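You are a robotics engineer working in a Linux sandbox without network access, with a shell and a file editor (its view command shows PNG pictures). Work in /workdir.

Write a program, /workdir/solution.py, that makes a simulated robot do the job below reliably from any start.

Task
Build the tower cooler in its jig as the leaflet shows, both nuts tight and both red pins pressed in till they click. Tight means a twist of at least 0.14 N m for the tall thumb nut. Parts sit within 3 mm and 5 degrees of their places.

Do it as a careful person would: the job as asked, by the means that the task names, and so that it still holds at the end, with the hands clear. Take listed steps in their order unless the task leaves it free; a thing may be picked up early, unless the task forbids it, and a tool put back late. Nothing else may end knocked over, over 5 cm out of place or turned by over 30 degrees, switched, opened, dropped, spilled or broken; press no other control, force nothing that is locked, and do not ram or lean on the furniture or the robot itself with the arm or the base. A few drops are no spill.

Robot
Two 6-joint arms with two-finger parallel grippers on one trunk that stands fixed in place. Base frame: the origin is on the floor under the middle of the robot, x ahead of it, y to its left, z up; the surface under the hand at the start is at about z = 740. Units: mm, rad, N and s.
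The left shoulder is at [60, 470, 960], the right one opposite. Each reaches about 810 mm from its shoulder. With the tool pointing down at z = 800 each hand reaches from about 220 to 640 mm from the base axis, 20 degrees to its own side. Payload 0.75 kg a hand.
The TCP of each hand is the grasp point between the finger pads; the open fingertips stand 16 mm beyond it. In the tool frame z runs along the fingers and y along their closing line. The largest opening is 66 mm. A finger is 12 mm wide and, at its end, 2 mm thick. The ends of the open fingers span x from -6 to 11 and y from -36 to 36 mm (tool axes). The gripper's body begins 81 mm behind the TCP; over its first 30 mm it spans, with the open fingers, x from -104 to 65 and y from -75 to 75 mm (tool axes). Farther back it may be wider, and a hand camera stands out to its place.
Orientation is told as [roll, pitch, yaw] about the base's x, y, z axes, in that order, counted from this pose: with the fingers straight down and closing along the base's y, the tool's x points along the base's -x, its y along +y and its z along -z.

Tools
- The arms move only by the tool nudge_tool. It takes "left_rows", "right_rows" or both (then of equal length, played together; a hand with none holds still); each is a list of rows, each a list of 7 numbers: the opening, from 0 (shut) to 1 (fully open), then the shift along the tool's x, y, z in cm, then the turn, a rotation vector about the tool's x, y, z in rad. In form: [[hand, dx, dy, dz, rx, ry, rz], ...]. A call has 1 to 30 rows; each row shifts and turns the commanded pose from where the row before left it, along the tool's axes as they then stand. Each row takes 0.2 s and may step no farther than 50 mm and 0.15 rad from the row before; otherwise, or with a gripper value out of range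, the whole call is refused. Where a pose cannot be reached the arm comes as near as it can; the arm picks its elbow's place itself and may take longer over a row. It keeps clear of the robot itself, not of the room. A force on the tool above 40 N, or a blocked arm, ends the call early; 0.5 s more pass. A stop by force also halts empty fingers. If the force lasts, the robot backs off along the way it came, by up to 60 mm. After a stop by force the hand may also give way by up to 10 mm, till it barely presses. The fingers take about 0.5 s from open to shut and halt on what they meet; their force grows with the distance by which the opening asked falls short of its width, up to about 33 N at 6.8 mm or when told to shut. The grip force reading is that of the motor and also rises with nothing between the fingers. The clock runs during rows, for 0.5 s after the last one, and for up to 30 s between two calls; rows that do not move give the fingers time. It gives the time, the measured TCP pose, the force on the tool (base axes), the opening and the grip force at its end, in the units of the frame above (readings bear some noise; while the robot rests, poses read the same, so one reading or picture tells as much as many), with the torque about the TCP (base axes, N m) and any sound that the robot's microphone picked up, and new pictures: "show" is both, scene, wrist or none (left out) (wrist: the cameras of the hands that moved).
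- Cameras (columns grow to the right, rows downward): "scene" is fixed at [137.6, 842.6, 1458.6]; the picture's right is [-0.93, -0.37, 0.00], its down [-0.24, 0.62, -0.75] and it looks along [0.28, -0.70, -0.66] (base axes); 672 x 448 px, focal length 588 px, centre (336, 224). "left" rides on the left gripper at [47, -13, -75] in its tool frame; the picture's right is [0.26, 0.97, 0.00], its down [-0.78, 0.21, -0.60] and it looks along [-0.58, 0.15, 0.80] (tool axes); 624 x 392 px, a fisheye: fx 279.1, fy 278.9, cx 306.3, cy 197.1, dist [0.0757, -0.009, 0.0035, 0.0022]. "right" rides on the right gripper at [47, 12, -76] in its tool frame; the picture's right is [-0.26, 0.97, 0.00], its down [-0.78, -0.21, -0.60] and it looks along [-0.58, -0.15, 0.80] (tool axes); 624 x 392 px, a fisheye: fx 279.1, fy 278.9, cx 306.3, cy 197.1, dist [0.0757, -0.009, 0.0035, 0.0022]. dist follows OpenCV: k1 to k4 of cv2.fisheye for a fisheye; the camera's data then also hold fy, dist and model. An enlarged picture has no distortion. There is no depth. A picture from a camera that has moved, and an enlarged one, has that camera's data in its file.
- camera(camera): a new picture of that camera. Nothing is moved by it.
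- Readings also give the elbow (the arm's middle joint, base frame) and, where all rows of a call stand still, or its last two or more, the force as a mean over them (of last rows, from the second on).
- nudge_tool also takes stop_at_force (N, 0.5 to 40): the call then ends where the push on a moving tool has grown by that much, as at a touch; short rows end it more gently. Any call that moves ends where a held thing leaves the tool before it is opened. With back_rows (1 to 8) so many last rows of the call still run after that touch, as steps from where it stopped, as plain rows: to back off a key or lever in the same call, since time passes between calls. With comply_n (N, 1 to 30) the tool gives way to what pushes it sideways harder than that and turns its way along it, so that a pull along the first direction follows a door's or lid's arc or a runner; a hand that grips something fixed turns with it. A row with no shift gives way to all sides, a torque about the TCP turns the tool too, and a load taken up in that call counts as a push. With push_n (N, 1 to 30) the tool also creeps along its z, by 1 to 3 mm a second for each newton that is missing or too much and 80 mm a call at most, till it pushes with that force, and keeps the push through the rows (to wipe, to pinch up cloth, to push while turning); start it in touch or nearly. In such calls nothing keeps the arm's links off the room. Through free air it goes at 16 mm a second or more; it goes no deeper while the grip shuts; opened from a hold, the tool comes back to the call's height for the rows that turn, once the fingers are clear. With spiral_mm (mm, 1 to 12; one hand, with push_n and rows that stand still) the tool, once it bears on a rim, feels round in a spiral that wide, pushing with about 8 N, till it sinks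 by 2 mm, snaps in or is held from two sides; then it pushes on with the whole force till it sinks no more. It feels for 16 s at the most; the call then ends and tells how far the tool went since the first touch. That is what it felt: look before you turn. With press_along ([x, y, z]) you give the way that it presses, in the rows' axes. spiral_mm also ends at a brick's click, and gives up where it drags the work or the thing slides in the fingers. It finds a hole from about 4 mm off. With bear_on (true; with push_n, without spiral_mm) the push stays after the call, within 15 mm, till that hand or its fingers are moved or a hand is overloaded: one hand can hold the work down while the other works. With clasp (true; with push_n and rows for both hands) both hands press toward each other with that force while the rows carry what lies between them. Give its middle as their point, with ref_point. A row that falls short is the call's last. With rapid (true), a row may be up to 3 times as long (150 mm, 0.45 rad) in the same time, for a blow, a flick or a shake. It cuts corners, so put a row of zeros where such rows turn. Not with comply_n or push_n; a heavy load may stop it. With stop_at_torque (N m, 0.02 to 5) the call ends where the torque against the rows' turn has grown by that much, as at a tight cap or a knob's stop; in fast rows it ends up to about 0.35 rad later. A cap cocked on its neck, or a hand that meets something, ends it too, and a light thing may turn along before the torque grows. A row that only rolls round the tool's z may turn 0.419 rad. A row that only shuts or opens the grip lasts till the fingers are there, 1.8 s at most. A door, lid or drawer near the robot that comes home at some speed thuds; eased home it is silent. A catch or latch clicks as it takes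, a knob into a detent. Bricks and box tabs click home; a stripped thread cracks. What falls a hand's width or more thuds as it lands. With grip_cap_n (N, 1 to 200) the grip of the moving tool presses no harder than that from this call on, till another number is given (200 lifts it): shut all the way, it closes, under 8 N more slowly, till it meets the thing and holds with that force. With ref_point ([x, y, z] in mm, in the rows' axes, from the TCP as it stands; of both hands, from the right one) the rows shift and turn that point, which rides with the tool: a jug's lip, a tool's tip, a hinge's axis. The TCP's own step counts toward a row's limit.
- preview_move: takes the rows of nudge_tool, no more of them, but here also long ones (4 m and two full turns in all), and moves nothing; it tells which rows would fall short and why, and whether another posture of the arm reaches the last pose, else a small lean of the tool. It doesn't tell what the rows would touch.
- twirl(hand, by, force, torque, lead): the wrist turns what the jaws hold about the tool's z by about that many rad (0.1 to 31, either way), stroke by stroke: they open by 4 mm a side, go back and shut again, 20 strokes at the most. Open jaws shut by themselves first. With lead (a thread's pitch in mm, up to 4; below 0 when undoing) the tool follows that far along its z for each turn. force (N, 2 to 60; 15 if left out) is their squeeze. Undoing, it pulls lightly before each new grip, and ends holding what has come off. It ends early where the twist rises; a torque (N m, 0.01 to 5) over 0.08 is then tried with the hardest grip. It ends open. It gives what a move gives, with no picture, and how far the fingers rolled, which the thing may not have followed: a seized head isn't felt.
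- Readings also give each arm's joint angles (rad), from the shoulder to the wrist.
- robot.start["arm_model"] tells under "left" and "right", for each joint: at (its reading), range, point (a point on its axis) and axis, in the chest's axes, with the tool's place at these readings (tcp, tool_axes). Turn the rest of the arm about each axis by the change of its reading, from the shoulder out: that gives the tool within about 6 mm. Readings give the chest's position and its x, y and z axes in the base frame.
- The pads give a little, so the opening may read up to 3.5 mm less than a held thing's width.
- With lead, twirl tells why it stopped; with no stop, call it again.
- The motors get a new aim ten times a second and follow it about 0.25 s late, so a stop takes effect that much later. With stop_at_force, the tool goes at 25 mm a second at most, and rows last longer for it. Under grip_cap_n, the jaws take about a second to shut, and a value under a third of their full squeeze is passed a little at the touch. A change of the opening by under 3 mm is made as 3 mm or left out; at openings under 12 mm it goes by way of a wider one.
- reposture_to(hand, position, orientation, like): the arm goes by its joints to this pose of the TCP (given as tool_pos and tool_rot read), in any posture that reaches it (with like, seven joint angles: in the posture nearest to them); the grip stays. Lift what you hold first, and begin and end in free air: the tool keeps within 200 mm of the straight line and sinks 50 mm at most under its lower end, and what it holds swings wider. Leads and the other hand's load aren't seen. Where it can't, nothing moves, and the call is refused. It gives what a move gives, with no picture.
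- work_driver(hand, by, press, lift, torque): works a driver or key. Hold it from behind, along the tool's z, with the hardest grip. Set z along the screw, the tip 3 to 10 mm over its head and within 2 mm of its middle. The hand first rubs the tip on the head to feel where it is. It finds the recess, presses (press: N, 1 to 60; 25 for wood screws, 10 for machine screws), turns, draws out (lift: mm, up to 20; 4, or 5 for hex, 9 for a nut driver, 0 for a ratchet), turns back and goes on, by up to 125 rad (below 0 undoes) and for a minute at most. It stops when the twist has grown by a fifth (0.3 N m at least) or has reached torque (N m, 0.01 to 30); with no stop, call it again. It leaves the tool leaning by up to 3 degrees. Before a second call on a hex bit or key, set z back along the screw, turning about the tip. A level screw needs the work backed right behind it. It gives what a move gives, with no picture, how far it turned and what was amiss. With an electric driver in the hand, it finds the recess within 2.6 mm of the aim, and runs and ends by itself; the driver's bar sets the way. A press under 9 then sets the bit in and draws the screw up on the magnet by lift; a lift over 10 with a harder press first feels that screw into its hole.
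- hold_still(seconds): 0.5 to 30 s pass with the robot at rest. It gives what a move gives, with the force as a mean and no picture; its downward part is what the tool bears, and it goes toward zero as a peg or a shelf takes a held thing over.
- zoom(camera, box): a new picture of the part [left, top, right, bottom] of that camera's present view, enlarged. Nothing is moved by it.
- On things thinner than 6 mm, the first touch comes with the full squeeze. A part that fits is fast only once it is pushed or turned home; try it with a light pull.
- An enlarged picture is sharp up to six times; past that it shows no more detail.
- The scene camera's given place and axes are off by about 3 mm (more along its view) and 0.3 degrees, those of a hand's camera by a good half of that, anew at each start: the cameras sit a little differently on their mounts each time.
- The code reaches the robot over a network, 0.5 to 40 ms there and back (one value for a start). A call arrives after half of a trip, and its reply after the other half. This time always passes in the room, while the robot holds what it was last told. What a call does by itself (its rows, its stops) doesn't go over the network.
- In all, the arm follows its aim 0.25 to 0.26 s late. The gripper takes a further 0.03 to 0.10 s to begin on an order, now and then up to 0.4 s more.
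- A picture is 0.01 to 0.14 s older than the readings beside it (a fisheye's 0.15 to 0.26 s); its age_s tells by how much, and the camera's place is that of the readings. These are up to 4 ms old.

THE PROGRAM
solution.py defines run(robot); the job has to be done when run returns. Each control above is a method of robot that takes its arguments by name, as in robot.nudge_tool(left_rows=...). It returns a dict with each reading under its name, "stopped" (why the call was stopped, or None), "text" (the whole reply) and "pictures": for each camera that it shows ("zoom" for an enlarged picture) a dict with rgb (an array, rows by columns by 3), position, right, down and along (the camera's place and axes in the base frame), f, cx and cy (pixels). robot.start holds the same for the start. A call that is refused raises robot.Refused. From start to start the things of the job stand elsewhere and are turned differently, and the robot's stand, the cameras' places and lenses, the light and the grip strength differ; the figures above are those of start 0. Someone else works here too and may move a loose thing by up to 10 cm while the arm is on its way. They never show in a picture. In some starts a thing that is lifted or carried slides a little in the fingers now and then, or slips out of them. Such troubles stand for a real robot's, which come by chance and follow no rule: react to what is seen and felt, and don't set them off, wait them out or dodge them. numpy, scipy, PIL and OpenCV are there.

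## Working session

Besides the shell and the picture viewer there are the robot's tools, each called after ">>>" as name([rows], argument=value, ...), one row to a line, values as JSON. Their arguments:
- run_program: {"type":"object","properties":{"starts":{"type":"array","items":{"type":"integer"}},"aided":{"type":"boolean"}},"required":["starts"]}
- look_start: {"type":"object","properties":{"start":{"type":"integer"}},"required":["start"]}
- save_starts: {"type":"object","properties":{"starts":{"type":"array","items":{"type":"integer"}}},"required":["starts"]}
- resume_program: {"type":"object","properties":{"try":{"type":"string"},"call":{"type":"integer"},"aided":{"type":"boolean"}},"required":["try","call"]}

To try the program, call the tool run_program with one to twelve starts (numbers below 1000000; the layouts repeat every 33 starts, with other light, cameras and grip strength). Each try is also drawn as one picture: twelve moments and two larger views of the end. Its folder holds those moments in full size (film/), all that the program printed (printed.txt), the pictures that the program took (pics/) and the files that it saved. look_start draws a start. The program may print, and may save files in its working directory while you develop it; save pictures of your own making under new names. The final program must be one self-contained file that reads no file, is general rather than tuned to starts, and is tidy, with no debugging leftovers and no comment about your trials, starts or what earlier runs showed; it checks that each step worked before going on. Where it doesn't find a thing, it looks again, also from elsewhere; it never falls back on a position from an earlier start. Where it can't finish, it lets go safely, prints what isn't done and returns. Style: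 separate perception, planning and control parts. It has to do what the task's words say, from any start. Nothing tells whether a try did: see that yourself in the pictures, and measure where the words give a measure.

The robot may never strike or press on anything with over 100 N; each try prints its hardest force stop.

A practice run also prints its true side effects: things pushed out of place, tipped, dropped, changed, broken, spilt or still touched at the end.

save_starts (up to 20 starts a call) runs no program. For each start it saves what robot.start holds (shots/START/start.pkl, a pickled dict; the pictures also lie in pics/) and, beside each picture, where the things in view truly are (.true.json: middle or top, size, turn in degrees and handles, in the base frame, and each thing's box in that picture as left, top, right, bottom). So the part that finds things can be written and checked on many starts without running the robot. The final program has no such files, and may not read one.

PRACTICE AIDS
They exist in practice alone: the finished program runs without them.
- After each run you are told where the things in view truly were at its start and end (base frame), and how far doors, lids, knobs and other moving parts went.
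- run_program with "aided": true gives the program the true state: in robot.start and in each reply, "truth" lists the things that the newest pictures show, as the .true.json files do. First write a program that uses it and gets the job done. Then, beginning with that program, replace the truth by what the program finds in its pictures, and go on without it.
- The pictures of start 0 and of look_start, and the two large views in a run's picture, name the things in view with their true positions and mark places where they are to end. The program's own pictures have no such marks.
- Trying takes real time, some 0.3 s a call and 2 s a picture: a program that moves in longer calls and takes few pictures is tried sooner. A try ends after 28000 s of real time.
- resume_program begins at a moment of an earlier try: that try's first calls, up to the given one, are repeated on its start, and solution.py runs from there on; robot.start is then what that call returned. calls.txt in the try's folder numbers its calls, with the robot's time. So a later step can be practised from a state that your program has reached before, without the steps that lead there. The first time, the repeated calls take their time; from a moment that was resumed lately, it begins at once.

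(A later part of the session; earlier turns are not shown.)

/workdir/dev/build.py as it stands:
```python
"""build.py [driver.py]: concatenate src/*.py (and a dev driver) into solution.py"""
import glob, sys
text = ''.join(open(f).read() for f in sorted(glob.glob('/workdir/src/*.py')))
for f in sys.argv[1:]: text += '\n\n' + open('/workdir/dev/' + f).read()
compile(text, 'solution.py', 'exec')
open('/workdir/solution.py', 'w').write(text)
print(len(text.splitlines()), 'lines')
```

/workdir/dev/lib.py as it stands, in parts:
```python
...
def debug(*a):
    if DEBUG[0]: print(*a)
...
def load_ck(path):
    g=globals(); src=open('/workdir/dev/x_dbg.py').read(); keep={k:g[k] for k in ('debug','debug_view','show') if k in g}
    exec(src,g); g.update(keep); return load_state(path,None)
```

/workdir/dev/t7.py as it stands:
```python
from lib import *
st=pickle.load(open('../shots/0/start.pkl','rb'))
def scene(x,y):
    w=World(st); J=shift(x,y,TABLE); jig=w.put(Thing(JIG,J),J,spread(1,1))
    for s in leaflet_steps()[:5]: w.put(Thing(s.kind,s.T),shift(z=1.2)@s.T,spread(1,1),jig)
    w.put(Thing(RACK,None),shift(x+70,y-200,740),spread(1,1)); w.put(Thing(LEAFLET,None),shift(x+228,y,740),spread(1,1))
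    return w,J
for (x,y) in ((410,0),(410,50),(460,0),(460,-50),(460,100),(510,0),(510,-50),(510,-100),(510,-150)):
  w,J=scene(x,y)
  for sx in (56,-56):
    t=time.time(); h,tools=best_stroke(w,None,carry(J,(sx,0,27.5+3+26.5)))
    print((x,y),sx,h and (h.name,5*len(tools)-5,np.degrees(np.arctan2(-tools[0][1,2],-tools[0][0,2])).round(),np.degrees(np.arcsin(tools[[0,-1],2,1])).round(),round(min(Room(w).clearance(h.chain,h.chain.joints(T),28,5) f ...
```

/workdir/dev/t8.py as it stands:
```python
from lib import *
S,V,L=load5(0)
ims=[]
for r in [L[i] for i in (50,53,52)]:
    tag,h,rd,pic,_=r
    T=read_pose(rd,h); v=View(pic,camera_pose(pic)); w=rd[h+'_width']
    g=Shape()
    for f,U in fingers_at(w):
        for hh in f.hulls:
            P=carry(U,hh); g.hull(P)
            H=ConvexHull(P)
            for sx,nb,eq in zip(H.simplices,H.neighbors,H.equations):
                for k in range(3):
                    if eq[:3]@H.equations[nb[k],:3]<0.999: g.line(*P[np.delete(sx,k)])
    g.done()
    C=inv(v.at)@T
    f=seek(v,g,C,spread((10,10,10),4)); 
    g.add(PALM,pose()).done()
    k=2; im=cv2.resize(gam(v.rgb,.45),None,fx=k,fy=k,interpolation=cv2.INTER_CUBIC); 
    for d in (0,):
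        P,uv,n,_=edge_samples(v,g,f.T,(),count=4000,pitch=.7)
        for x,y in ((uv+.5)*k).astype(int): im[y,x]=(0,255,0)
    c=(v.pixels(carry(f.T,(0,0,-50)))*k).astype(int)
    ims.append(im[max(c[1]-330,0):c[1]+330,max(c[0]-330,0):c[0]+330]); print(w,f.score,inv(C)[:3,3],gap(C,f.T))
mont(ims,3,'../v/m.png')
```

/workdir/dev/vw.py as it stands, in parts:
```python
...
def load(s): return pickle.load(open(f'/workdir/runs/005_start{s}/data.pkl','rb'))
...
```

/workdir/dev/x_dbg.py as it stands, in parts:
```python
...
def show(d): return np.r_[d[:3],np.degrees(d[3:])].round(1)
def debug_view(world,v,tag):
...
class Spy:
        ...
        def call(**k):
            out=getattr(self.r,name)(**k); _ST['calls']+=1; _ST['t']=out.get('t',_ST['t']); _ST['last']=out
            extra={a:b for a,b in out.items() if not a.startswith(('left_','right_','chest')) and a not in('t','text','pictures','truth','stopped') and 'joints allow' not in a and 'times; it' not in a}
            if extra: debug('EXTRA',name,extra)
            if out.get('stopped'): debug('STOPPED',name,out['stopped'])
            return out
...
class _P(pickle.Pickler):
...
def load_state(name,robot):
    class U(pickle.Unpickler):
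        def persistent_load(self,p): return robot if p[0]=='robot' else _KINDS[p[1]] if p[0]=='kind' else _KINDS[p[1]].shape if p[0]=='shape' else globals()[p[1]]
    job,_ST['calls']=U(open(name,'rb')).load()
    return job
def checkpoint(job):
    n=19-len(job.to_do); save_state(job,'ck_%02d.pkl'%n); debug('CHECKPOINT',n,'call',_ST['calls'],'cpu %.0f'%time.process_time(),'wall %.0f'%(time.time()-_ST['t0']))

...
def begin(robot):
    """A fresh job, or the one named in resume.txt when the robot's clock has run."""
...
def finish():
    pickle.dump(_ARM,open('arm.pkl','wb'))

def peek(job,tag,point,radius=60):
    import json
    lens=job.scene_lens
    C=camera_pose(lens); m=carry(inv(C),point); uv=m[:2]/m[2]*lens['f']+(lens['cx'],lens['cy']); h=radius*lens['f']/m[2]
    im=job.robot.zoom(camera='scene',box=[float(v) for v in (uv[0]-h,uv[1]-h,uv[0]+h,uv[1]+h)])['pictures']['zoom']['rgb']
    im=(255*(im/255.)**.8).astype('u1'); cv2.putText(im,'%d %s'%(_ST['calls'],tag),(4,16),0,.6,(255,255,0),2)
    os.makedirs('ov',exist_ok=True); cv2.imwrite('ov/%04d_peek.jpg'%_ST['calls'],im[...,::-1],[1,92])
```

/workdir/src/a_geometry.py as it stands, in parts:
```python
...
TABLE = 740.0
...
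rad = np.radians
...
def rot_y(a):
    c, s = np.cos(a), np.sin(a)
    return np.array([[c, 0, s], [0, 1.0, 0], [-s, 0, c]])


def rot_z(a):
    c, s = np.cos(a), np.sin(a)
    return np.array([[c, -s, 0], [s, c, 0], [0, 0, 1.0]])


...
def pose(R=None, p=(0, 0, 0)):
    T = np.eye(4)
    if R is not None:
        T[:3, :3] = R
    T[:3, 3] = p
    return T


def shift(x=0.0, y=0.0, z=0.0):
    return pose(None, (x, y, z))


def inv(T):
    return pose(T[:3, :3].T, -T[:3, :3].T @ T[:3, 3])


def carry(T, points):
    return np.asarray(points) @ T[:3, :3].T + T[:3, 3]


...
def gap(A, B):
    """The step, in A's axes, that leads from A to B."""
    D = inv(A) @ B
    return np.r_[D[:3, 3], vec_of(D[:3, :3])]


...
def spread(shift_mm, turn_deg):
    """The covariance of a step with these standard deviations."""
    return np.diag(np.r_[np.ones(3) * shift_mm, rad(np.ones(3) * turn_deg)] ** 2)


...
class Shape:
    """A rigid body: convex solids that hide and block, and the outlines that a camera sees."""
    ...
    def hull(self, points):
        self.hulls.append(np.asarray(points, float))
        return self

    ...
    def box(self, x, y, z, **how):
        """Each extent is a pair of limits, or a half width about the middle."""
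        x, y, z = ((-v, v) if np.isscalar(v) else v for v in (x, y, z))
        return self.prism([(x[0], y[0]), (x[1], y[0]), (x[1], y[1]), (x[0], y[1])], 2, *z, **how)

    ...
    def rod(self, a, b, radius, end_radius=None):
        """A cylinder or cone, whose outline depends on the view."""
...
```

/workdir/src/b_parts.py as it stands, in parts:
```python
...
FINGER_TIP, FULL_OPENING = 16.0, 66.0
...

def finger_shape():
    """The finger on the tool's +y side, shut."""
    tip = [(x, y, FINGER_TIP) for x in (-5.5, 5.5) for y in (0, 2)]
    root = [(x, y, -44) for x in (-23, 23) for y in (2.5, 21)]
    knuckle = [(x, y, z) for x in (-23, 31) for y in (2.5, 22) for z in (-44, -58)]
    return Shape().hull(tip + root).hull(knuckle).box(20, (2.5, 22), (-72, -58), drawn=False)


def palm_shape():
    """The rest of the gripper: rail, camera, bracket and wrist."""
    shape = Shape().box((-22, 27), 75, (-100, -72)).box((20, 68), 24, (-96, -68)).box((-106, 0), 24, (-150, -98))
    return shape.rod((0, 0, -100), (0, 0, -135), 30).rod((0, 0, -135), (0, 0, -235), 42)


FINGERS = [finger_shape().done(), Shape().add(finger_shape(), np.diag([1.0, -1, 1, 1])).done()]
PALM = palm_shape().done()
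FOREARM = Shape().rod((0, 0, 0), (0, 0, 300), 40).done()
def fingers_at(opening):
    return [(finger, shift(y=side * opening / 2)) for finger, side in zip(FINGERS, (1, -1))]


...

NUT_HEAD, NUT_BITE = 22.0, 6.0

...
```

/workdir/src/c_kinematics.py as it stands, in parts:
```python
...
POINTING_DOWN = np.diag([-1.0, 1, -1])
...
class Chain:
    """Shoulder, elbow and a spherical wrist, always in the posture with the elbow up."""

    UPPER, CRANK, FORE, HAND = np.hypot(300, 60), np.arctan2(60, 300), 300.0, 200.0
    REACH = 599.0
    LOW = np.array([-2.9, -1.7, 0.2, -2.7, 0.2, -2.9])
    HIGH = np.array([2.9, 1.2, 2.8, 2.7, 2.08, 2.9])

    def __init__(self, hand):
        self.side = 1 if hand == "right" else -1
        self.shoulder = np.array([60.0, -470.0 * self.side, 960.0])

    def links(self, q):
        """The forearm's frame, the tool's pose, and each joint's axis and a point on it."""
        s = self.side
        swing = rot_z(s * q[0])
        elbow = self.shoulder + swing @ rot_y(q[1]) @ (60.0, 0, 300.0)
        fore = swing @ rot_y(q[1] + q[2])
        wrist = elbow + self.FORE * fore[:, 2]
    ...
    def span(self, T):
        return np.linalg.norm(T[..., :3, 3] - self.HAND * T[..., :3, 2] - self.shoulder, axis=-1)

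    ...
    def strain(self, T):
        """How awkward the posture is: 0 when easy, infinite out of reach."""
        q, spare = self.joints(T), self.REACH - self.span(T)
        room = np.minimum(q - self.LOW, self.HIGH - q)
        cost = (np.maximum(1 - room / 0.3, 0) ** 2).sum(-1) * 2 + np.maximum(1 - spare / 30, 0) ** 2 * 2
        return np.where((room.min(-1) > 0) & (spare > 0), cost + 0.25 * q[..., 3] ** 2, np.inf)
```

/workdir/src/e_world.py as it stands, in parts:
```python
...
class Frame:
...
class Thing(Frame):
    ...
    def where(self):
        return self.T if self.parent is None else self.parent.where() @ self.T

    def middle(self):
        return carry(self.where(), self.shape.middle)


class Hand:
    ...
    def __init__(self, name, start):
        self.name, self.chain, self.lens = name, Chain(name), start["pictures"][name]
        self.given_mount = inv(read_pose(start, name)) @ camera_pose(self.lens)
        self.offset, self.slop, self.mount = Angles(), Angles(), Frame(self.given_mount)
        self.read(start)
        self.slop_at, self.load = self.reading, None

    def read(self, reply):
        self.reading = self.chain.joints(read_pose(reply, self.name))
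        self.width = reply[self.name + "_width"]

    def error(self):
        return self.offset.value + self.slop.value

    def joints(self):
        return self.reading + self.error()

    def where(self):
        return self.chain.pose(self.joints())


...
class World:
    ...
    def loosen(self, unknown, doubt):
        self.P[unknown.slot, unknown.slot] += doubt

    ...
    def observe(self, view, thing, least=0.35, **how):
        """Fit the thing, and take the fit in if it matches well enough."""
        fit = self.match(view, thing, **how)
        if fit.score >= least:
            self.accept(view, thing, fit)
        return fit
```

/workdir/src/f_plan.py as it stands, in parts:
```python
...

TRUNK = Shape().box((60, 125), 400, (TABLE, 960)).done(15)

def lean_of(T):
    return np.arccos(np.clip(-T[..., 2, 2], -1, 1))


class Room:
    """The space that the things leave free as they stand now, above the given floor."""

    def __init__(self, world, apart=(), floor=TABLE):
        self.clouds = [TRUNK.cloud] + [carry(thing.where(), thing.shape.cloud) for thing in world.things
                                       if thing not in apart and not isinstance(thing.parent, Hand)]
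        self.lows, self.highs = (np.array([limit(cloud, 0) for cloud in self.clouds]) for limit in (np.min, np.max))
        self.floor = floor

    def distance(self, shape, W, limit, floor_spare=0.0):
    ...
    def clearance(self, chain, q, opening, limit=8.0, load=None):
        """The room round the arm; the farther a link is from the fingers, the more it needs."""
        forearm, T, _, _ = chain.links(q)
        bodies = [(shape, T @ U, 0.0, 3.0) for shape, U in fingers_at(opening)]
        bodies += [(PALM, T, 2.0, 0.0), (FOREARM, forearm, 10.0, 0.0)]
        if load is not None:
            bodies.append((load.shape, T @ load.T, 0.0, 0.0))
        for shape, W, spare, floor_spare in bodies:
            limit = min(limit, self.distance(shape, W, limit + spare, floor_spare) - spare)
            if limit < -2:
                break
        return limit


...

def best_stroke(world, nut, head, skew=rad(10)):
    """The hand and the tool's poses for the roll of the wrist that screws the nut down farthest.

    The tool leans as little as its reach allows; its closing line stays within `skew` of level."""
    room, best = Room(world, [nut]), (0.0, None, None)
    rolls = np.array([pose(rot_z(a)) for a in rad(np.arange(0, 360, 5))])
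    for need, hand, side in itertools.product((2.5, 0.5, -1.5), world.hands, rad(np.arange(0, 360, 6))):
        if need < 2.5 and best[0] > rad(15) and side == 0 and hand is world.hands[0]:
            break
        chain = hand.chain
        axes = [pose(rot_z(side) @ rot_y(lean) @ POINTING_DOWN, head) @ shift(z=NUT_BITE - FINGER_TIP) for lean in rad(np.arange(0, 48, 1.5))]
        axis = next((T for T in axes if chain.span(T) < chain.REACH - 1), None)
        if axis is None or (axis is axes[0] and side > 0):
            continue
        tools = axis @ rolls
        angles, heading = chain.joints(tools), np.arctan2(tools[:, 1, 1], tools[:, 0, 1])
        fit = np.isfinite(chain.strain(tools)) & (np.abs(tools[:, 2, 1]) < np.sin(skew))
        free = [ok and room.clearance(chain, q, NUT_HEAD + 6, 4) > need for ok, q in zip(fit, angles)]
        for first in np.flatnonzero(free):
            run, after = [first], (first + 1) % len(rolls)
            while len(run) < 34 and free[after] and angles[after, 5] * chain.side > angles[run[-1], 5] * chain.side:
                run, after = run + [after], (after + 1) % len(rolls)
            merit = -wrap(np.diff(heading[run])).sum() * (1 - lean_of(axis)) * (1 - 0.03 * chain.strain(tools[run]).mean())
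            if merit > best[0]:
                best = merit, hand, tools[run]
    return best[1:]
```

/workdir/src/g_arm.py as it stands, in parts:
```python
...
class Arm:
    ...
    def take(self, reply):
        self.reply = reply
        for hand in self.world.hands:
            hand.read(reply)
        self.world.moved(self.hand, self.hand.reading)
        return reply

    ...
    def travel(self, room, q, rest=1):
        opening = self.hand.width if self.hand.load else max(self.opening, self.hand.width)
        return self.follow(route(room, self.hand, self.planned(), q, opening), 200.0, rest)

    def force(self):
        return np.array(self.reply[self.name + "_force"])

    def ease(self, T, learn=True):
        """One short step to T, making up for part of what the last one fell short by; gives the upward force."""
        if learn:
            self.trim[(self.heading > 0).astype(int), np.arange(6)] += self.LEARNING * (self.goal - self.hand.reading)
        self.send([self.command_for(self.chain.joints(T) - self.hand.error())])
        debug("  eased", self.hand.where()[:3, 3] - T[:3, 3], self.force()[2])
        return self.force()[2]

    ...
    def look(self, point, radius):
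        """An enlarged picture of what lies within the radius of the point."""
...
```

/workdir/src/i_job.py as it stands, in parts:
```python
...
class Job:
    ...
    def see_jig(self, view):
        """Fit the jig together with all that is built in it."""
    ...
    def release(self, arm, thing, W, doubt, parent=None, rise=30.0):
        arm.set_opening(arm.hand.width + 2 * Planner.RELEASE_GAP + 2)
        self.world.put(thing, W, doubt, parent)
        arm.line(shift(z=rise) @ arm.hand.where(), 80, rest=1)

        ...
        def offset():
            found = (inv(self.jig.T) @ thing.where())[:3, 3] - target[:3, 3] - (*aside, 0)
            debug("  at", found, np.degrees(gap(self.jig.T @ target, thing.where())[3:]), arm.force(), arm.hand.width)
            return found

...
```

View /workdir/v/m.png

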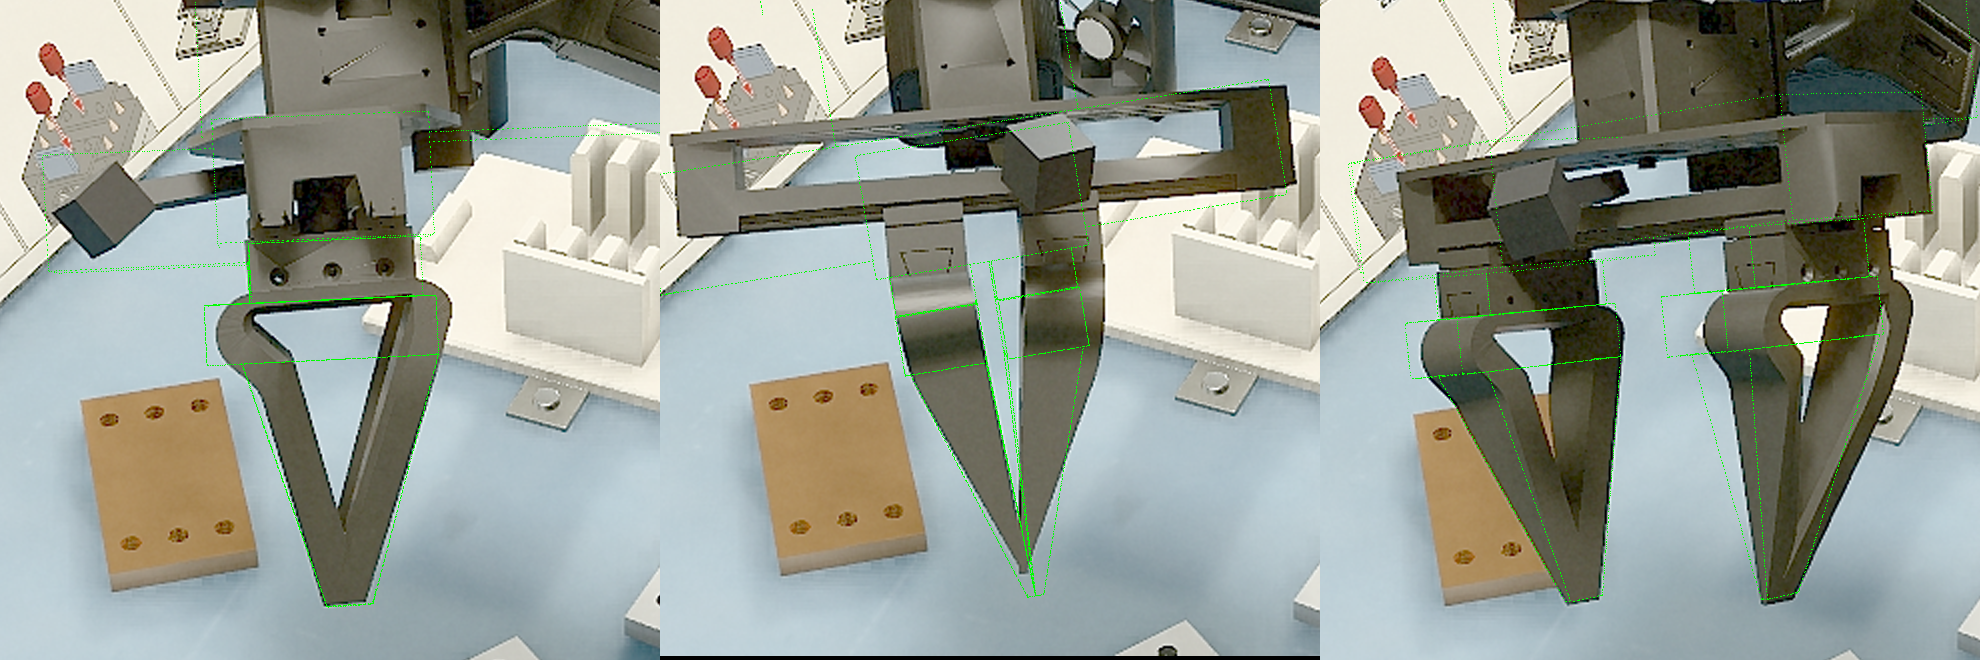

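```bash
cd /workdir; python3 - <<'EOF'
p='src/b_parts.py'; s=open(p).read()
i=s.index('def finger_shape'); j=s.index('FINGERS = ')
s=s[:i]+'''def finger_shape():
    """The finger on the tool's +y side, shut: solids between cross sections (z, x limits, y limits)."""
    sections = [(FINGER_TIP, (-5.3, 5.3), (0, 2)), (-30, (-20, 17.5), (3.3, 22.3)), (-45, (-25, 28), (4.5, 24.7)),
                (-58, (-26, 25), (5.5, 25.3)), (-58.1, (-20, 20), (6, 25.3)), (-72, (-20, 20), (6.5, 25.3))]
    corners = [[(x, y, z) for x in xs for y in ys] for z, xs, ys in sections]
    return Shape().hull(corners[0] + corners[1]).hull(sum(corners[1:4], [])).hull(corners[4] + corners[5])


def palm_shape():
    """The rest of the gripper: rail, camera, bracket and wrist."""
    shape = Shape().box(20, 75, (-96, -73)).box((-27, 33), 75, (-102, -96)).box((20, 42), 18, (-92, -80))
    shape.box((41, 66), 24, (-93, -70)).box((-106, 0), 24, (-150, -98))
    return shape.rod((0, 0, -100), (0, 0, -135), 30).rod((0, 0, -135), (0, 0, -235), 42)


'''+s[j:]
open(p,'w').write(s)
EOF
cd dev; sed -i 's/for i in (50,53,52)/for i in (54,53,49)/' t8.py; python3 t8.py
```

```text
21.9 0.42429489320382396 [   0.62 -736.84  -34.04] [  7.64 -16.85 -22.44  -0.     0.01  -0.04]
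0.0 0.5478734978881713 [736.5   -7.16 -34.52] [-15.35   1.25  -2.42  -0.    -0.11  -0.02]
66.0 0.4952433534481006 [735.4   -0.16 -38.67] [ 2.25  1.18 -0.11  0.   -0.04 -0.05]
```

View /workdir/v/m.png

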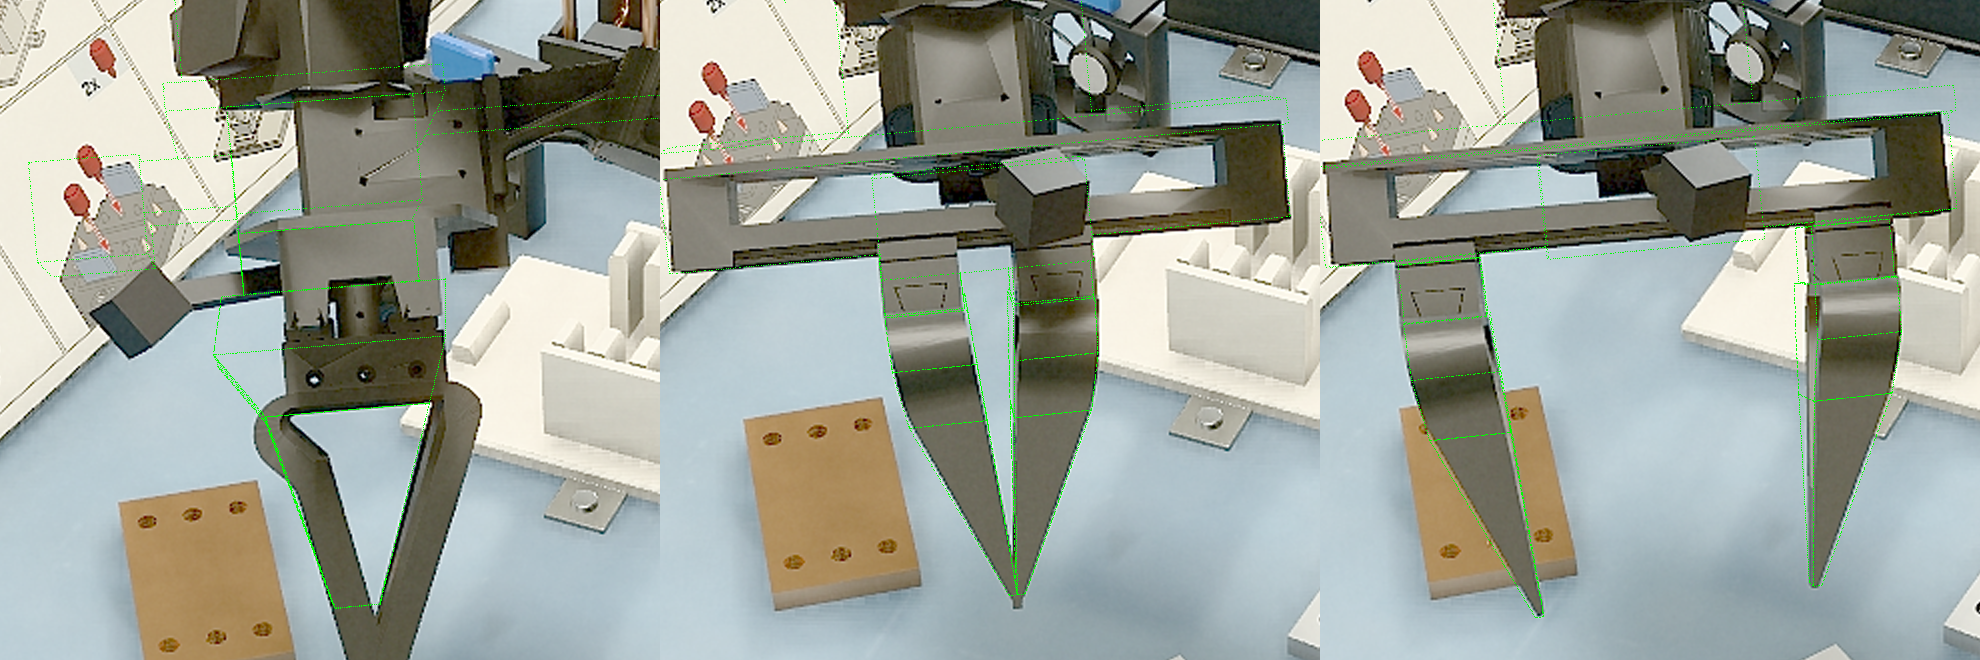

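```bash
cd /workdir; python3 - <<'EOF'
p='src/f_plan.py'; s=open(p).read()
i=s.index('def best_stroke')
s=s[:i]+'''def rolls_about(room, chain, axis, need):
    """The longest run of free tool poses that roll about the axis with the closing line nearly level."""
    tools = axis @ ROLLS
    angles, best = chain.joints(tools), []
    able = np.isfinite(chain.strain(tools)) & (np.abs(tools[:, 2, 1]) < np.sin(rad(10)))
    free = [ok and room.clearance(chain, q, NUT_HEAD + 5, 4) > need for ok, q in zip(able, angles)]
    for first in np.flatnonzero(free):
        run, after = [first], (first + 1) % len(ROLLS)
        while len(run) < 34 and free[after] and (angles[after, 5] - angles[run[-1], 5]) * chain.side > 0:
            run, after = run + [after], (after + 1) % len(ROLLS)
        best = max(best, run, key=len)
    return tools[best]


def best_stroke(world, nut, head):
    """The hand and the tool's poses for the roll that turns the nut farthest, with as little lean as reach allows."""
    room, best = Room(world, [nut]), (0.0, None, None)
    for need in (2.5, 1.0, -0.5, -2.0):
        for hand, side in itertools.product(world.hands, rad(np.arange(0, 360, 6))):
            axes = np.array([pose(rot_z(side) @ rot_y(lean) @ POINTING_DOWN, head) for lean in rad(np.arange(0, 40, 1.0))])
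            axes = axes @ shift(z=NUT_BITE - FINGER_TIP)
            within = np.flatnonzero(hand.chain.span(axes) < hand.chain.REACH - 0.5)
            if len(within) and (within[0] or not side):
                tools = rolls_about(room, hand.chain, axes[within[0]], need)
                merit = (len(tools) - 1) * (1 - 1.5 * lean_of(axes[within[0]]) ** 2) - 0.1 * within[0]
                if merit > best[0]:
                    best = merit, hand, tools
        if best[0] > 2:
            break
    debug("stroke", need, best[0])
    return best[1:]
'''
s=s.replace("TRUNK = Shape()","ROLLS = np.array([pose(rot_z(a)) for a in rad(np.arange(0, 360, 5))])\nTRUNK = Shape()")
open(p,'w').write(s)
p='src/b_parts.py'; s=open(p).read()
s=s.replace("NUT_HEAD, NUT_BITE = 22.0, 6.0","NUT_HEAD, NUT_BITE = 22.0, 4.0")
open(p,'w').write(s)
EOF
cd dev; sed -i 's/27.5+3+26.5/27.5+29/; s/T,28,5)/T,27,5)/; s/joints(T),28,5/joints(T),27,5/' t7.py; sed -i 's/for sx in (56,-56)/for sx in ((56,-56) if x==510 else (56,))/; s/^st=/np.set_printoptions(legacy="1.25")\nst=/' t7.py; python3 t7.py;  python3 t3.py 0 5 7 16 8 17
```

```text
(410, 0) 56 ('left', 85, 108.0, array([-8.,  1.]), 2.7, 8.0) 1.1
(410, 50) 56 ('left', 90, -180.0, array([0., 0.]), 3.0, 0.0) 0.3
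(460, 0) 56 ('left', 25, 138.0, array([9., 3.]), 0.7, 16.0) 1.3
(460, -50) 56 ('right', 85, -108.0, array([-1.,  8.]), 2.6, 8.0) 0.7
(460, 100) 56 ('left', 90, -180.0, array([0., 0.]), 3.0, 0.0) 0.1
(510, 0) 56 None 1.0
(510, 0) -56 ('left', 165, 132.0, array([-2.,  0.]), 2.6, 5.0) 0.9
(510, -50) 56 ('right', 30, -132.0, array([-7.,  1.]), -1.8, 17.0) 0.9
(510, -50) -56 ('right', 60, -180.0, array([0., 0.]), 2.6, 0.0) 0.2
(510, -100) 56 ('right', 45, -102.0, array([ 2., 10.]), 2.9, 12.0) 0.5
(510, -100) -56 ('right', 60, -180.0, array([0., 0.]), 2.6, 0.0) 0.2
(510, -150) 56 ('right', 95, -90.0, array([0., 2.]), 2.9, 2.0) 0.4
(510, -150) -56 ('right', 60, -180.0, array([0., 0.]), 2.6, 0.0) 0.1
0 [460.  50.] bas:r4 hea:r3 hea:r2 hea:r2 bri:r2 thu:Rr4 thu:Rr3 cop:l0 cop:l0 alu:l0 alu:l0 alu:l0 alu:l0 alu:NONE cov:l1 fan:r4 fan:r4 3.2s
5 [460.   0.] bas:r2 hea:r1 hea:r1 hea:r0 bri:r2 thu:r7 thu:r4 cop:l1 cop:l1 alu:l1 alu:l1 alu:r1 alu:l2 alu:NONE cov:l2 fan:r2 fan:r1 0.4s
7 [410.   0.] bas:r1 hea:r0 hea:r0 hea:r0 bri:r0 thu:r5 thu:r5 cop:l0 cop:l0 alu:l0 alu:l0 alu:l0 alu:l0 alu:l0 cov:l1 fan:r1 fan:r1 0.3s
16 [510.   0.] bas:r4 hea:r2 hea:r2 hea:r1 bri:l3 thu:NONE thu:r3 cop:l3 cop:l3 alu:l3 alu:l3 alu:r3 alu:l3 alu:l4 cov:l3 fan:r5 fan:r2 1.6s
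8 [ 510. -150.] bas:r1 hea:r0 hea:r0 hea:r0 bri:r0 thu:Rr4 thu:Rr3 cop:r0 cop:NONE alu:r3 alu:Rl0 alu:Rl1 alu:Rl1 alu:Rl4 cov:Rl5 fan:r0 fan:r0 2.4s
17 [460. 150.] bas:Rr3 hea:l3 hea:l6 hea:NONE bri:l0 thu:Rr3 thu:r5 cop:l0 cop:l0 alu:l0 alu:l0 alu:l0 alu:l4 alu:NONE cov:l0 fan:l6 fan:Rr0 1.0s
```

```bash
cd /workdir/dev; cat > t9.py <<'EOF'
exec(open('t7.py').read().split('for (x,y) in')[0])
Chain.LOW[5],Chain.HIGH[5]=-3.0,3.0
for (x,y) in ((460,0),(510,0)):
  w,J=scene(x,y); room=Room(w); ch=w.hands[1].chain; head=carry(J,(56,0,27.5+29))
  print(x,y)
  for side in range(192,284,8):
    axes=np.array([pose(rot_z(rad(side))@rot_y(lean)@POINTING_DOWN,head) for lean in rad(np.arange(0,50,1.0))])@shift(z=4-FINGER_TIP)
    k=np.flatnonzero(ch.span(axes)<598.5)
    if not len(k): continue
    A=axes[k[0]]; tools=A@ROLLS; q=ch.joints(tools); ok=np.isfinite(ch.strain(tools))
    def c(T,which):
        b=[(s,T@U) for s,U in fingers_at(27)] if which==0 else [(PALM,T)]
        return min(room.distance(s,W,6) for s,W in b)
    for which in (0,1):
        print(side,'%2d'%k[0],'FP'[which],''.join('.' if not o else ' ' if abs(T[2,1])>np.sin(rad(12)) else (lambda v:'#' if v<-2 else '-' if v<0 else str(int(v)))(c(T,which)) for T,o in zip(tools,ok)),q[0,1].round(2))
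EOF
python3 t9.py
```

```text
460 0
192 20 F ########                     ##-----########                   ...#----- 1.14
192 20 P 444442--                     #########-240##                   ...---233 1.14
200 18 F 0--######                   #--122321-#######                   #...2232 1.15
200 18 P 654444442                   10##########-241-                   2...2236 1.15
208 17 F 6420-#####                 10-0134556320-#####                 ---0...55 1.14
208 17 P 6666544444                 65310-#########-242                 6555...55 1.14
216 17 F 666531-###                 #-0213566666420-###                 --0013... 1.12
216 17 P 6666665444                 4566420-#########-2                 456666... 1.12
224 16 F ..666642--                 ###-12466666666310-                 ###-013.. 1.14
224 16 P ..66666666                 -25666310-#########                 -256666.. 1.14
232 16 F ....666653                 #####-0246666666642                 #####-013 1.15
232 16 P ....666666                 ---25666410--######                 ---256666 1.15
240 17 F 12...66666                 #######-01256666666                 #######-- 1.13
240 17 P 66...66666                 0000024566620--####                 000002456 1.13
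248 18 F #-11...66                   #########-1136666                   ######## 1.13
248 18 P 5666...66                   1111113556664000-                   11111135 1.13
256 19 F ###-01...                    ##########00235                     ####### 1.14
256 19 P 566666...                    333333356666663                     3333333 1.14
264 21 F #####--1...                  ############-02                     ####### 1.15
264 21 P 66666666...                  666666666666666                     6666666 1.15
272 25 F ---###    ....                 #-------###                         #---- 1.15
272 25 P 666666    ....                 66666666666                         66666 1.15
280 31 F 34432        ...                --1234432                           #-12 1.18
280 31 P 66666        ...                666666666                           6666 1.18
510 0
192 32 F #####                           #########                     ...   #### 1.18
192 32 P #####                           #########                     ...   #### 1.18
200 29 F -#####                         ##-00-#####                      ....#-00 1.17
200 29 P #00-##                         ###########                      ....#### 1.17
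208 28 F 531-##                         00134520-##                         ...34 1.15
208 28 P 000000                         0-#########                         ...00 1.15
216 27 F 666420                         13246666420                         12... 1.15
216 27 P 000000                         0000#######                         00... 1.15
224 26 F ..6666                         #-135666665                         #-13. 1.17
224 26 P ..0000                         #-0000#####                         #-00. 1.17
232 27 F 2....6                         ###-0256666                         ###-0 1.15
232 27 P 0....0                         ####0000-##                         ####0 1.15
240 28 F #-02...                        ######-0245                         ##### 1.16
240 28 P #011...                        ######01111                         ##### 1.16
248 30 F ##### ...                       #########                           #### 1.17
248 30 P #---2 ...                       #####---2                           #### 1.17
256 33 F #####   ....                    #########                           #### 1.18
256 33 P 00002   ....                    000000002                           0000 1.18
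264 38 F ........................................................................ 1.21
264 38 P ........................................................................ 1.21
```

```bash
cd /workdir; python3 - <<'EOF'
p='src/c_kinematics.py'; s=open(p).read()
s=s.replace('''    LOW = np.array([-2.9, -1.7, 0.2, -2.7, 0.2, -2.9])
    HIGH = np.array([2.9, 1.2, 2.8, 2.7, 2.08, 2.9])

    def __init__(self, hand):
        self.side = 1 if hand == "right" else -1
''','''    LOW = np.array([-2.9, -1.7, 0.2, -2.75, 0.2, -3.0])
    HIGH = np.array([2.9, 1.2, 2.8, 2.75, 2.12, 3.0])

    def __init__(self, hand, offset):
        self.side, self.offset = 1 if hand == "right" else -1, offset
''')
s=s.replace("q, spare = self.joints(T), self.REACH - self.span(T)","q, spare = self.joints(T) - self.offset.value, self.REACH - self.span(T)")
open(p,'w').write(s)
p='src/e_world.py'; s=open(p).read()
s=s.replace('''        self.name, self.chain, self.lens = name, Chain(name), start["pictures"][name]
''','''        self.name, self.lens = name, start["pictures"][name]
''').replace('''Frame(self.given_mount)
''','''Frame(self.given_mount)
        self.chain = Chain(name, self.offset)
''')
open(p,'w').write(s)
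p='src/f_plan.py'; s=open(p).read()
s=s.replace('''    def __init__(self, world, apart=(), floor=TABLE):''','''    def __init__(self, world, apart=(), floor=TABLE, spare=2.0):''').replace("        self.floor = floor\n","        self.floor, self.spare = floor, spare\n")
s=s.replace("bodies += [(PALM, T, 2.0, 0.0),","bodies += [(PALM, T, self.spare, 0.0),")
s=s.replace("room, best = Room(world, [nut]), (0.0, None, None)\n    for need in (2.5, 1.0, -0.5, -2.0):","room, best = Room(world, [nut], spare=-1.5), (0.0, None, None)\n    for need in (2.5, 1.0, -0.5):")
open(p,'w').write(s)
p='dev/x_dbg.py'; s=open(p).read()
s=s.replace("    job,_ST['calls']=U(open(name,'rb')).load()\n","    job,_ST['calls']=U(open(name,'rb')).load()\n    for h in job.world.hands: h.chain.offset=h.offset\n")
open(p,'w').write(s)
EOF
cd dev; python3 t7.py; cd ..; cat > dev/x_nut2.py <<'EOF'
def run(robot):
    robot=Spy(robot); job,fresh=begin(robot)
    try:
        world=job.world; arm,thing,seat,target=job.exp; jig=job.jig
        job.release(arm,thing,shift(z=6)@seat.T,spread((.5,.5,2),2),jig,35)
        def side(tag):
            v=arm.look(thing.middle(),45); job.see_jig(v); world.loosen(thing,spread((.1,.1,3),.3)); f=world.observe(v,thing)
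            debug('nut',tag,round(f.score,2),show(gap(seat.T,thing.T))); debug_view(world,v,tag); peek(job,tag,thing.middle(),45)
        hand,tools=best_stroke(world,thing,carry(jig.T@seat.T,(0,0,30.5))); debug('stroke',hand.name,len(tools),np.degrees(lean_of(tools[0])))
        rel=inv(jig.T)@tools; mid=len(rel)//2
        arm=job.scout.call(hand); ch=arm.chain; arm.opening=29
        arm.travel(Room(world),ch.joints(tools[mid]@shift(z=-35)))
        side('rel')
        for h in (22,14,7,2,0): arm.ease(jig.T@rel[mid]@shift(z=-h))
        span=rad(5)*(len(rel)-1); q0=ch.joints(jig.T@rel[0])[5]-hand.error()[5]
        def roll(a,op,pace): n=int(abs(a)/pace)+1; return [[op/66,0,0,0,0,0,a/n]]*n
        def still(op): return [[op/66,0,0,0,0,0,0]]
        def stroke(op,limit,pace):
            back=(q0-hand.reading[5])*ch.side
            rows=still(28)+roll(back,28,.4)+still(28)+still(op)+roll(span,op,pace)
            t0=_ST['t']; r=arm.take(robot.nudge_tool(**{arm.name+'_rows':rows},stop_at_torque=limit))
            R=hand.where()[:3,:3]
            debug('turned',op,limit,len(rows),round(r['t']-t0,1),r['stopped'] and r['stopped'][:20],show(gap(jig.T@rel[0],hand.where())),arm.force(),np.array(r[arm.name+'_torque'])@R,hand.width,r[arm.name+'_grasp_force'])
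            return r
        for k in range(40):
            r=stroke(18,0.2,.25)
            if r['stopped']: debug(r['text'][:400]); break
            if k%8==7: peek(job,'k%d'%k,thing.middle(),45)
        peek(job,'stop',thing.middle(),45)
        job.exp=arm,thing,seat,rel; job.to_do.pop(0); checkpoint(job)
        for op,limit in ((18,.2),(18,.3),(18,.45),(0,.2),(0,.3),(0,.45),(0,.6),(0,1.0),(0,1.5),(0,.2)):
            r=stroke(op,limit,.07)
        debug(r['text'][:400])
    except Exception as e:
        debug(traceback.format_exc()); print(repr(e))
    finish()
EOF
python3 dev/build.py x_dbg.py x_nut2.py
```

```text
(410, 0) 56 ('left', 85, 108.0, array([-8.,  1.]), 2.7, 8.0) 1.0
(410, 50) 56 ('left', 90, -180.0, array([0., 0.]), 3.0, 0.0) 0.3
(460, 0) 56 ('left', 25, 138.0, array([8., 1.]), 3.1, 16.0) 0.5
(460, -50) 56 ('right', 85, -108.0, array([-1.,  8.]), 2.6, 8.0) 0.6
(460, 100) 56 ('left', 90, -180.0, array([0., 0.]), 3.0, 0.0) 0.1
(510, 0) 56 ('left', 20, 138.0, array([-0.,  9.]), -3.3, 26.0) 0.8
(510, 0) -56 ('left', 165, 132.0, array([-1., -0.]), 2.6, 5.0) 0.8
(510, -50) 56 ('right', 30, -132.0, array([-6.,  3.]), -3.5, 17.0) 0.7
(510, -50) -56 ('right', 60, -180.0, array([0., 0.]), 2.6, 0.0) 0.3
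(510, -100) 56 ('right', 80, -120.0, array([-2.,  8.]), 1.9, 9.0) 0.5
(510, -100) -56 ('right', 60, -180.0, array([0., 0.]), 2.6, 0.0) 0.2
(510, -150) 56 ('right', 95, -90.0, array([0., 2.]), 2.9, 2.0) 0.4
(510, -150) -56 ('right', 60, -180.0, array([0., 0.]), 2.6, 0.0) 0.1
2134 lines
```

>>> resume_program(try="011_start7", call=279)

```text
start 7: the program ran to its end; ended at 574 s after 53 calls; force stops 0; side effects: none; picture: runs/014_start7/film.png
truly, at the start (base frame, mm): grooved base middle [341.0, -130.0, 755.0], turned -88.0 degrees; u-shaped heat pipe middle [443.0, -200.0, 799.0], turned -90.0 degrees; u-shaped heat pipe middle [481.0, -200.0, 799.0], turned -90.0 degrees; u-shaped heat pipe middle [517.0, -200.0, 799.0], turned -90.0 degrees; clamp bridge middle [304.0, -193.0, 758.0], turned -83.0 degrees; copper fin pack middle [514.0, 349.0, 744.0], turned -83.0 degrees; copper fin pack middle [388.0, 117.0, 744.0], turned 20.0 degrees; aluminium fin pack middle [242.0, 165.0, 744.0], turned -56.0 degrees; aluminium fin pack middle [234.0, 30.0, 744.0], turned -61.0 degrees; aluminium fin pack middle [343.0, 407.0, 744.0], turned -18.0 degrees; aluminium fin pack middle [413.0, 231.0, 744.0], turned 37.0 degrees; aluminium fin pack middle [275.0, 289.0, 744.0], turned -152.0 degrees; top cover middle [535.0, 195.0, 748.0], turned 103.0 degrees; clip-on fan middle [363.0, -493.0, 781.0], turned 65.0 degrees; clip-on fan middle [673.0, -373.0, 781.0], turned -29.0 degrees; tall thumb nut middle [427.0, -332.0, 751.0], turned 121.0 degrees
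truly, at the end (base frame, mm): grooved base middle [410.0, 0.0, 763.0], turned 90.0 degrees; u-shaped heat pipe middle [393.0, 0.0, 811.0], turned -90.0 degrees; u-shaped heat pipe middle [409.0, 0.0, 811.0], turned -90.0 degrees; u-shaped heat pipe middle [425.0, 0.0, 811.0], turned -90.0 degrees; clamp bridge middle [410.0, 1.0, 770.0], turned 90.0 degrees; copper fin pack middle [514.0, 349.0, 744.0], turned -83.0 degrees; copper fin pack middle [388.0, 117.0, 744.0], turned 20.0 degrees; aluminium fin pack middle [242.0, 165.0, 744.0], turned -56.0 degrees; aluminium fin pack middle [343.0, 407.0, 744.0], turned -18.0 degrees; aluminium fin pack middle [413.0, 231.0, 744.0], turned 37.0 degrees; aluminium fin pack middle [275.0, 289.0, 744.0], turned -152.0 degrees; top cover middle [535.0, 195.0, 748.0], turned 103.0 degrees; clip-on fan middle [363.0, -493.0, 781.0], turned 65.0 degrees; clip-on fan middle [673.0, -373.0, 781.0], turned -29.0 degrees; tall thumb nut middle [466.0, 0.0, 784.0], turned -105.0 degrees; tall thumb nut middle [274.0, -66.0, 751.0], turned 92.0 degrees
```

```bash
cd /workdir; dev/lg 014 7 | grep -v "jig fit" | cut -c1-190 | tail -70
```

```text
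[310 486] turned 18 0.2 14 4.1 None [-0.4 3.1 11.9 -0.3 0.5 89.6] [ 5.7 -4.6 6.1] [ 0.05 0.16 -0.06] 20.6 15.4
[311 490] turned 18 0.2 14 4.1 None [ 0.3 3.3 10.2 -0.3 0.9 89.8] [-5.5 7.2 0.3] [-0.13 -0.15 -0.02] 20.6 17.0
[312 494] turned 18 0.2 14 4.2 None [ 0.4 2.9 10.3 -0.4 0.6 90. ] [ 2. -2.5 0.2] [ 0.1 0.09 -0.05] 20.6 14.7
[313 499] turned 18 0.2 14 4.6 None [-0.5 5.3 17.2 -0.4 0.9 90.1] [ 7.7 -7. 1.3] [ 0.05 0.09 -0.02] 18.5 5.7
[314 503] turned 18 0.2 14 4.1 None [ 1.4 3.5 10.6 -0.4 1.1 89.7] [-0.7 2. -1.5] [ 0.08 0.1 -0.04] 19.9 9.8
[315 507] turned 18 0.2 14 4.1 None [ 0.8 3.1 10.8 -0.5 0.8 90.1] [ 4.1 -3.7 -1.5] [ 0.14 0.1 -0.07] 19.9 13.8
[316 511] turned 18 0.2 14 4.1 None [-0.1 3.4 9.4 -0.3 0.9 90. ] [-2.8 4.5 0.7] [ 0.05 0.02 -0.05] 20.6 17.9
[318 516] turned 18 0.2 14 4.5 None [ 0.1 5.2 15.1 -0.5 0.9 90. ] [ 2.4 -2.1 1.7] [ 0.06 0.08 -0.02] 19.9 12.2
[319 521] turned 18 0.2 14 5.6 None [-0.5 6.8 13.5 -0.8 1.4 89. ] [ 2.5 -2.9 4.6] [-0.03 0.48 -0.3 ] 19.9 12.0
[320 526] turned 18 0.2 14 4.7 None [-0.4 6.8 13. -0.9 1.6 89.5] [-10.1 10.9 -0.3] [-0.25 0.14 -0.32] 19.9 11.9
[321 530] EXTRA nudge_tool {'stopped in row 13 (left hand)': 'the torque grew by the amount asked; the commanded pose is now the measured one'}
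[321 530] STOPPED nudge_tool stopped in row 13 (left hand): the torque grew by the amount asked; the commanded pose is now the measured one
[321 530] turned 18 0.2 14 3.8 stopped in row 13 (l [ 3.9 6.5 17.5 -1.1 1.5 48.3] [ 3.8 -4.4 0.3] [-0.12 0.11 0.04] 19.2 8.2
[321 530] t: 529.8
left_tool_pos: [460.0, -2.5, 791.8]
left_tool_rot: [-0.138, -0.084, -0.629]
left_force: [3.8, -4.4, 0.3]
left_torque: [0.16, 0.02, -0.05]
left_width: 19.2
left_grasp_force: 8.2
left_joint angles: [0.831, 1.162, 0.0, 0.525, 0.12, 1.346, 0.175]
left_elbow: [261.9, 248.9, 1024.0]
right_tool_pos: [255.6, -468.5, 1028.0]
right_tool_rot: [0.03, 0.005, -1.0]
right_force: [0.4, 0.0, -0.2]
right_t
[322 530] CHECKPOINT 7 call 322 cpu 2 wall 203
[323 536] EXTRA nudge_tool {'stopped in row 19 (left hand)': 'the torque grew by the amount asked; the commanded pose is now the measured one'}
[323 536] STOPPED nudge_tool stopped in row 19 (left hand): the torque grew by the amount asked; the commanded pose is now the measured one
[323 536] turned 18 0.2 29 6.6 stopped in row 19 (l [ 7.2 7.9 18.6 -1.8 2. 42.5] [ 1.9 -2.2 -0.2] [-0.12 0.17 -0.02] 27.6 0.8
[324 541] EXTRA nudge_tool {'stopped in row 19 (left hand)': 'the torque grew by the amount asked; the commanded pose is now the measured one'}
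[324 541] STOPPED nudge_tool stopped in row 19 (left hand): the torque grew by the amount asked; the commanded pose is now the measured one
[324 541] turned 18 0.3 28 4.6 stopped in row 19 (l [ 6.4 9.4 21.9 -1.7 2.1 43.6] [ 6. -4.8 3.5] [-0.22 0.27 -0.14] 18.2 0.9
[325 546] EXTRA nudge_tool {'stopped in row 16 (left hand)': 'the held thing left the tool; the commanded pose is now the measured one'}
[325 546] STOPPED nudge_tool stopped in row 16 (left hand): the held thing left the tool; the commanded pose is now the measured one
[325 546] turned 18 0.45 28 5.0 stopped in row 16 (l [ 7.5 8.4 19.8 -1.8 2.1 40.1] [-2.7 1.8 -1.1] [ 0.08 -0.1 -0.02] 18.2 1.8
[326 549] EXTRA nudge_tool {'stopped in row 10 (left hand)': 'the torque grew by the amount asked; the commanded pose is now the measured one'}
[326 549] STOPPED nudge_tool stopped in row 10 (left hand): the torque grew by the amount asked; the commanded pose is now the measured one
[326 549] turned 0 0.2 28 3.4 stopped in row 10 (l [ 8.4 6.6 18.8 -1.8 1.7 15.4] [ 3.2 -3.8 1.2] [-0.16 -0.04 0.14] 17.1 33.2
[327 555] EXTRA nudge_tool {'stopped in row 17 (left hand)': 'the torque grew by the amount asked; the commanded pose is now the measured one'}
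[327 555] STOPPED nudge_tool stopped in row 17 (left hand): the torque grew by the amount asked; the commanded pose is now the measured one
[327 555] turned 0 0.3 27 5.7 stopped in row 17 (l [10. 12.1 18.5 -2.7 3.3 42.9] [-4.8 5.3 2.9] [-0.04 -0.12 -0.12] 13.6 33.0
[328 560] EXTRA nudge_tool {'stopped in row 17 (left hand)': 'the torque grew by the amount asked; the commanded pose is now the measured one'}
[328 560] STOPPED nudge_tool stopped in row 17 (left hand): the torque grew by the amount asked; the commanded pose is now the measured one
[328 560] turned 0 0.45 28 4.5 stopped in row 17 (l [12.3 13.3 19.9 -2.9 3.7 34.7] [-3.5 4.7 0. ] [ 0.27 0.19 -0.1 ] 12.9 33.4
[329 563] EXTRA nudge_tool {'stopped in row 12 (left hand)': 'the held thing left the tool; the commanded pose is now the measured one'}
[329 563] STOPPED nudge_tool stopped in row 12 (left hand): the held thing left the tool; the commanded pose is now the measured one
[329 563] turned 0 0.6 28 3.8 stopped in row 12 (l [18.1 11.2 16.3 -3.2 3.8 25.5] [-1.3 2. 3.8] [ 0.04 -0.19 -0.03] 0.0 25.5
[330 567] EXTRA nudge_tool {'stopped in row 11 (left hand)': 'the held thing left the tool; the commanded pose is now the measured one'}
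[330 567] STOPPED nudge_tool stopped in row 11 (left hand): the held thing left the tool; the commanded pose is now the measured one
[330 567] turned 0 1.0 28 3.7 stopped in row 11 (l [17.4 9.5 11.2 -2.8 3.4 22.1] [-5.9 6.8 -3.6] [0.11 0.02 0.06] 0.0 24.2
[331 571] EXTRA nudge_tool {'stopped in row 10 (left hand)': 'the held thing left the tool; the commanded pose is now the measured one'}
[331 571] STOPPED nudge_tool stopped in row 10 (left hand): the held thing left the tool; the commanded pose is now the measured one
[331 571] turned 0 1.5 27 3.6 stopped in row 10 (l [16.7 7.9 8.5 -2.3 3.4 20.4] [ 3.6 -3.4 2.4] [-0.13 0.07 0. ] 0.0 25.1
[332 574] EXTRA nudge_tool {'stopped in row 9 (left hand)': 'the held thing left the tool; the commanded pose is now the measured one'}
[332 574] STOPPED nudge_tool stopped in row 9 (left hand): the held thing left the tool; the commanded pose is now the measured one
[332 574] turned 0 0.2 27 3.2 stopped in row 9 (le [15.8 6.2 3.3 -2.2 3.2 18.5] [ 0.9 -0.6 0.6] [-0.03 0.07 -0. ] 0.0 25.5
[332 574] t: 573.9
left_tool_pos: [448.7, -3.4, 806.2]
left_tool_rot: [-0.156, 0.032, -0.119]
left_force: [0.9, -0.6, 0.6]
left_torque: [0.04, 0.07, -0.01]
left_width: 0.0
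left_grasp_force: 25.5
left_joint angles: [0.838, 1.141, 0.0, 0.522, 0.14, 1.401, 0.703]
left_elbow: [259.0, 249.1, 1030.9]
right_tool_pos: [255.6, -468.5, 1028.1]
right_tool_rot: [0.031, 0.005, -1.0]
right_force: [0.1, 0.4, -0.4]
right_t
```

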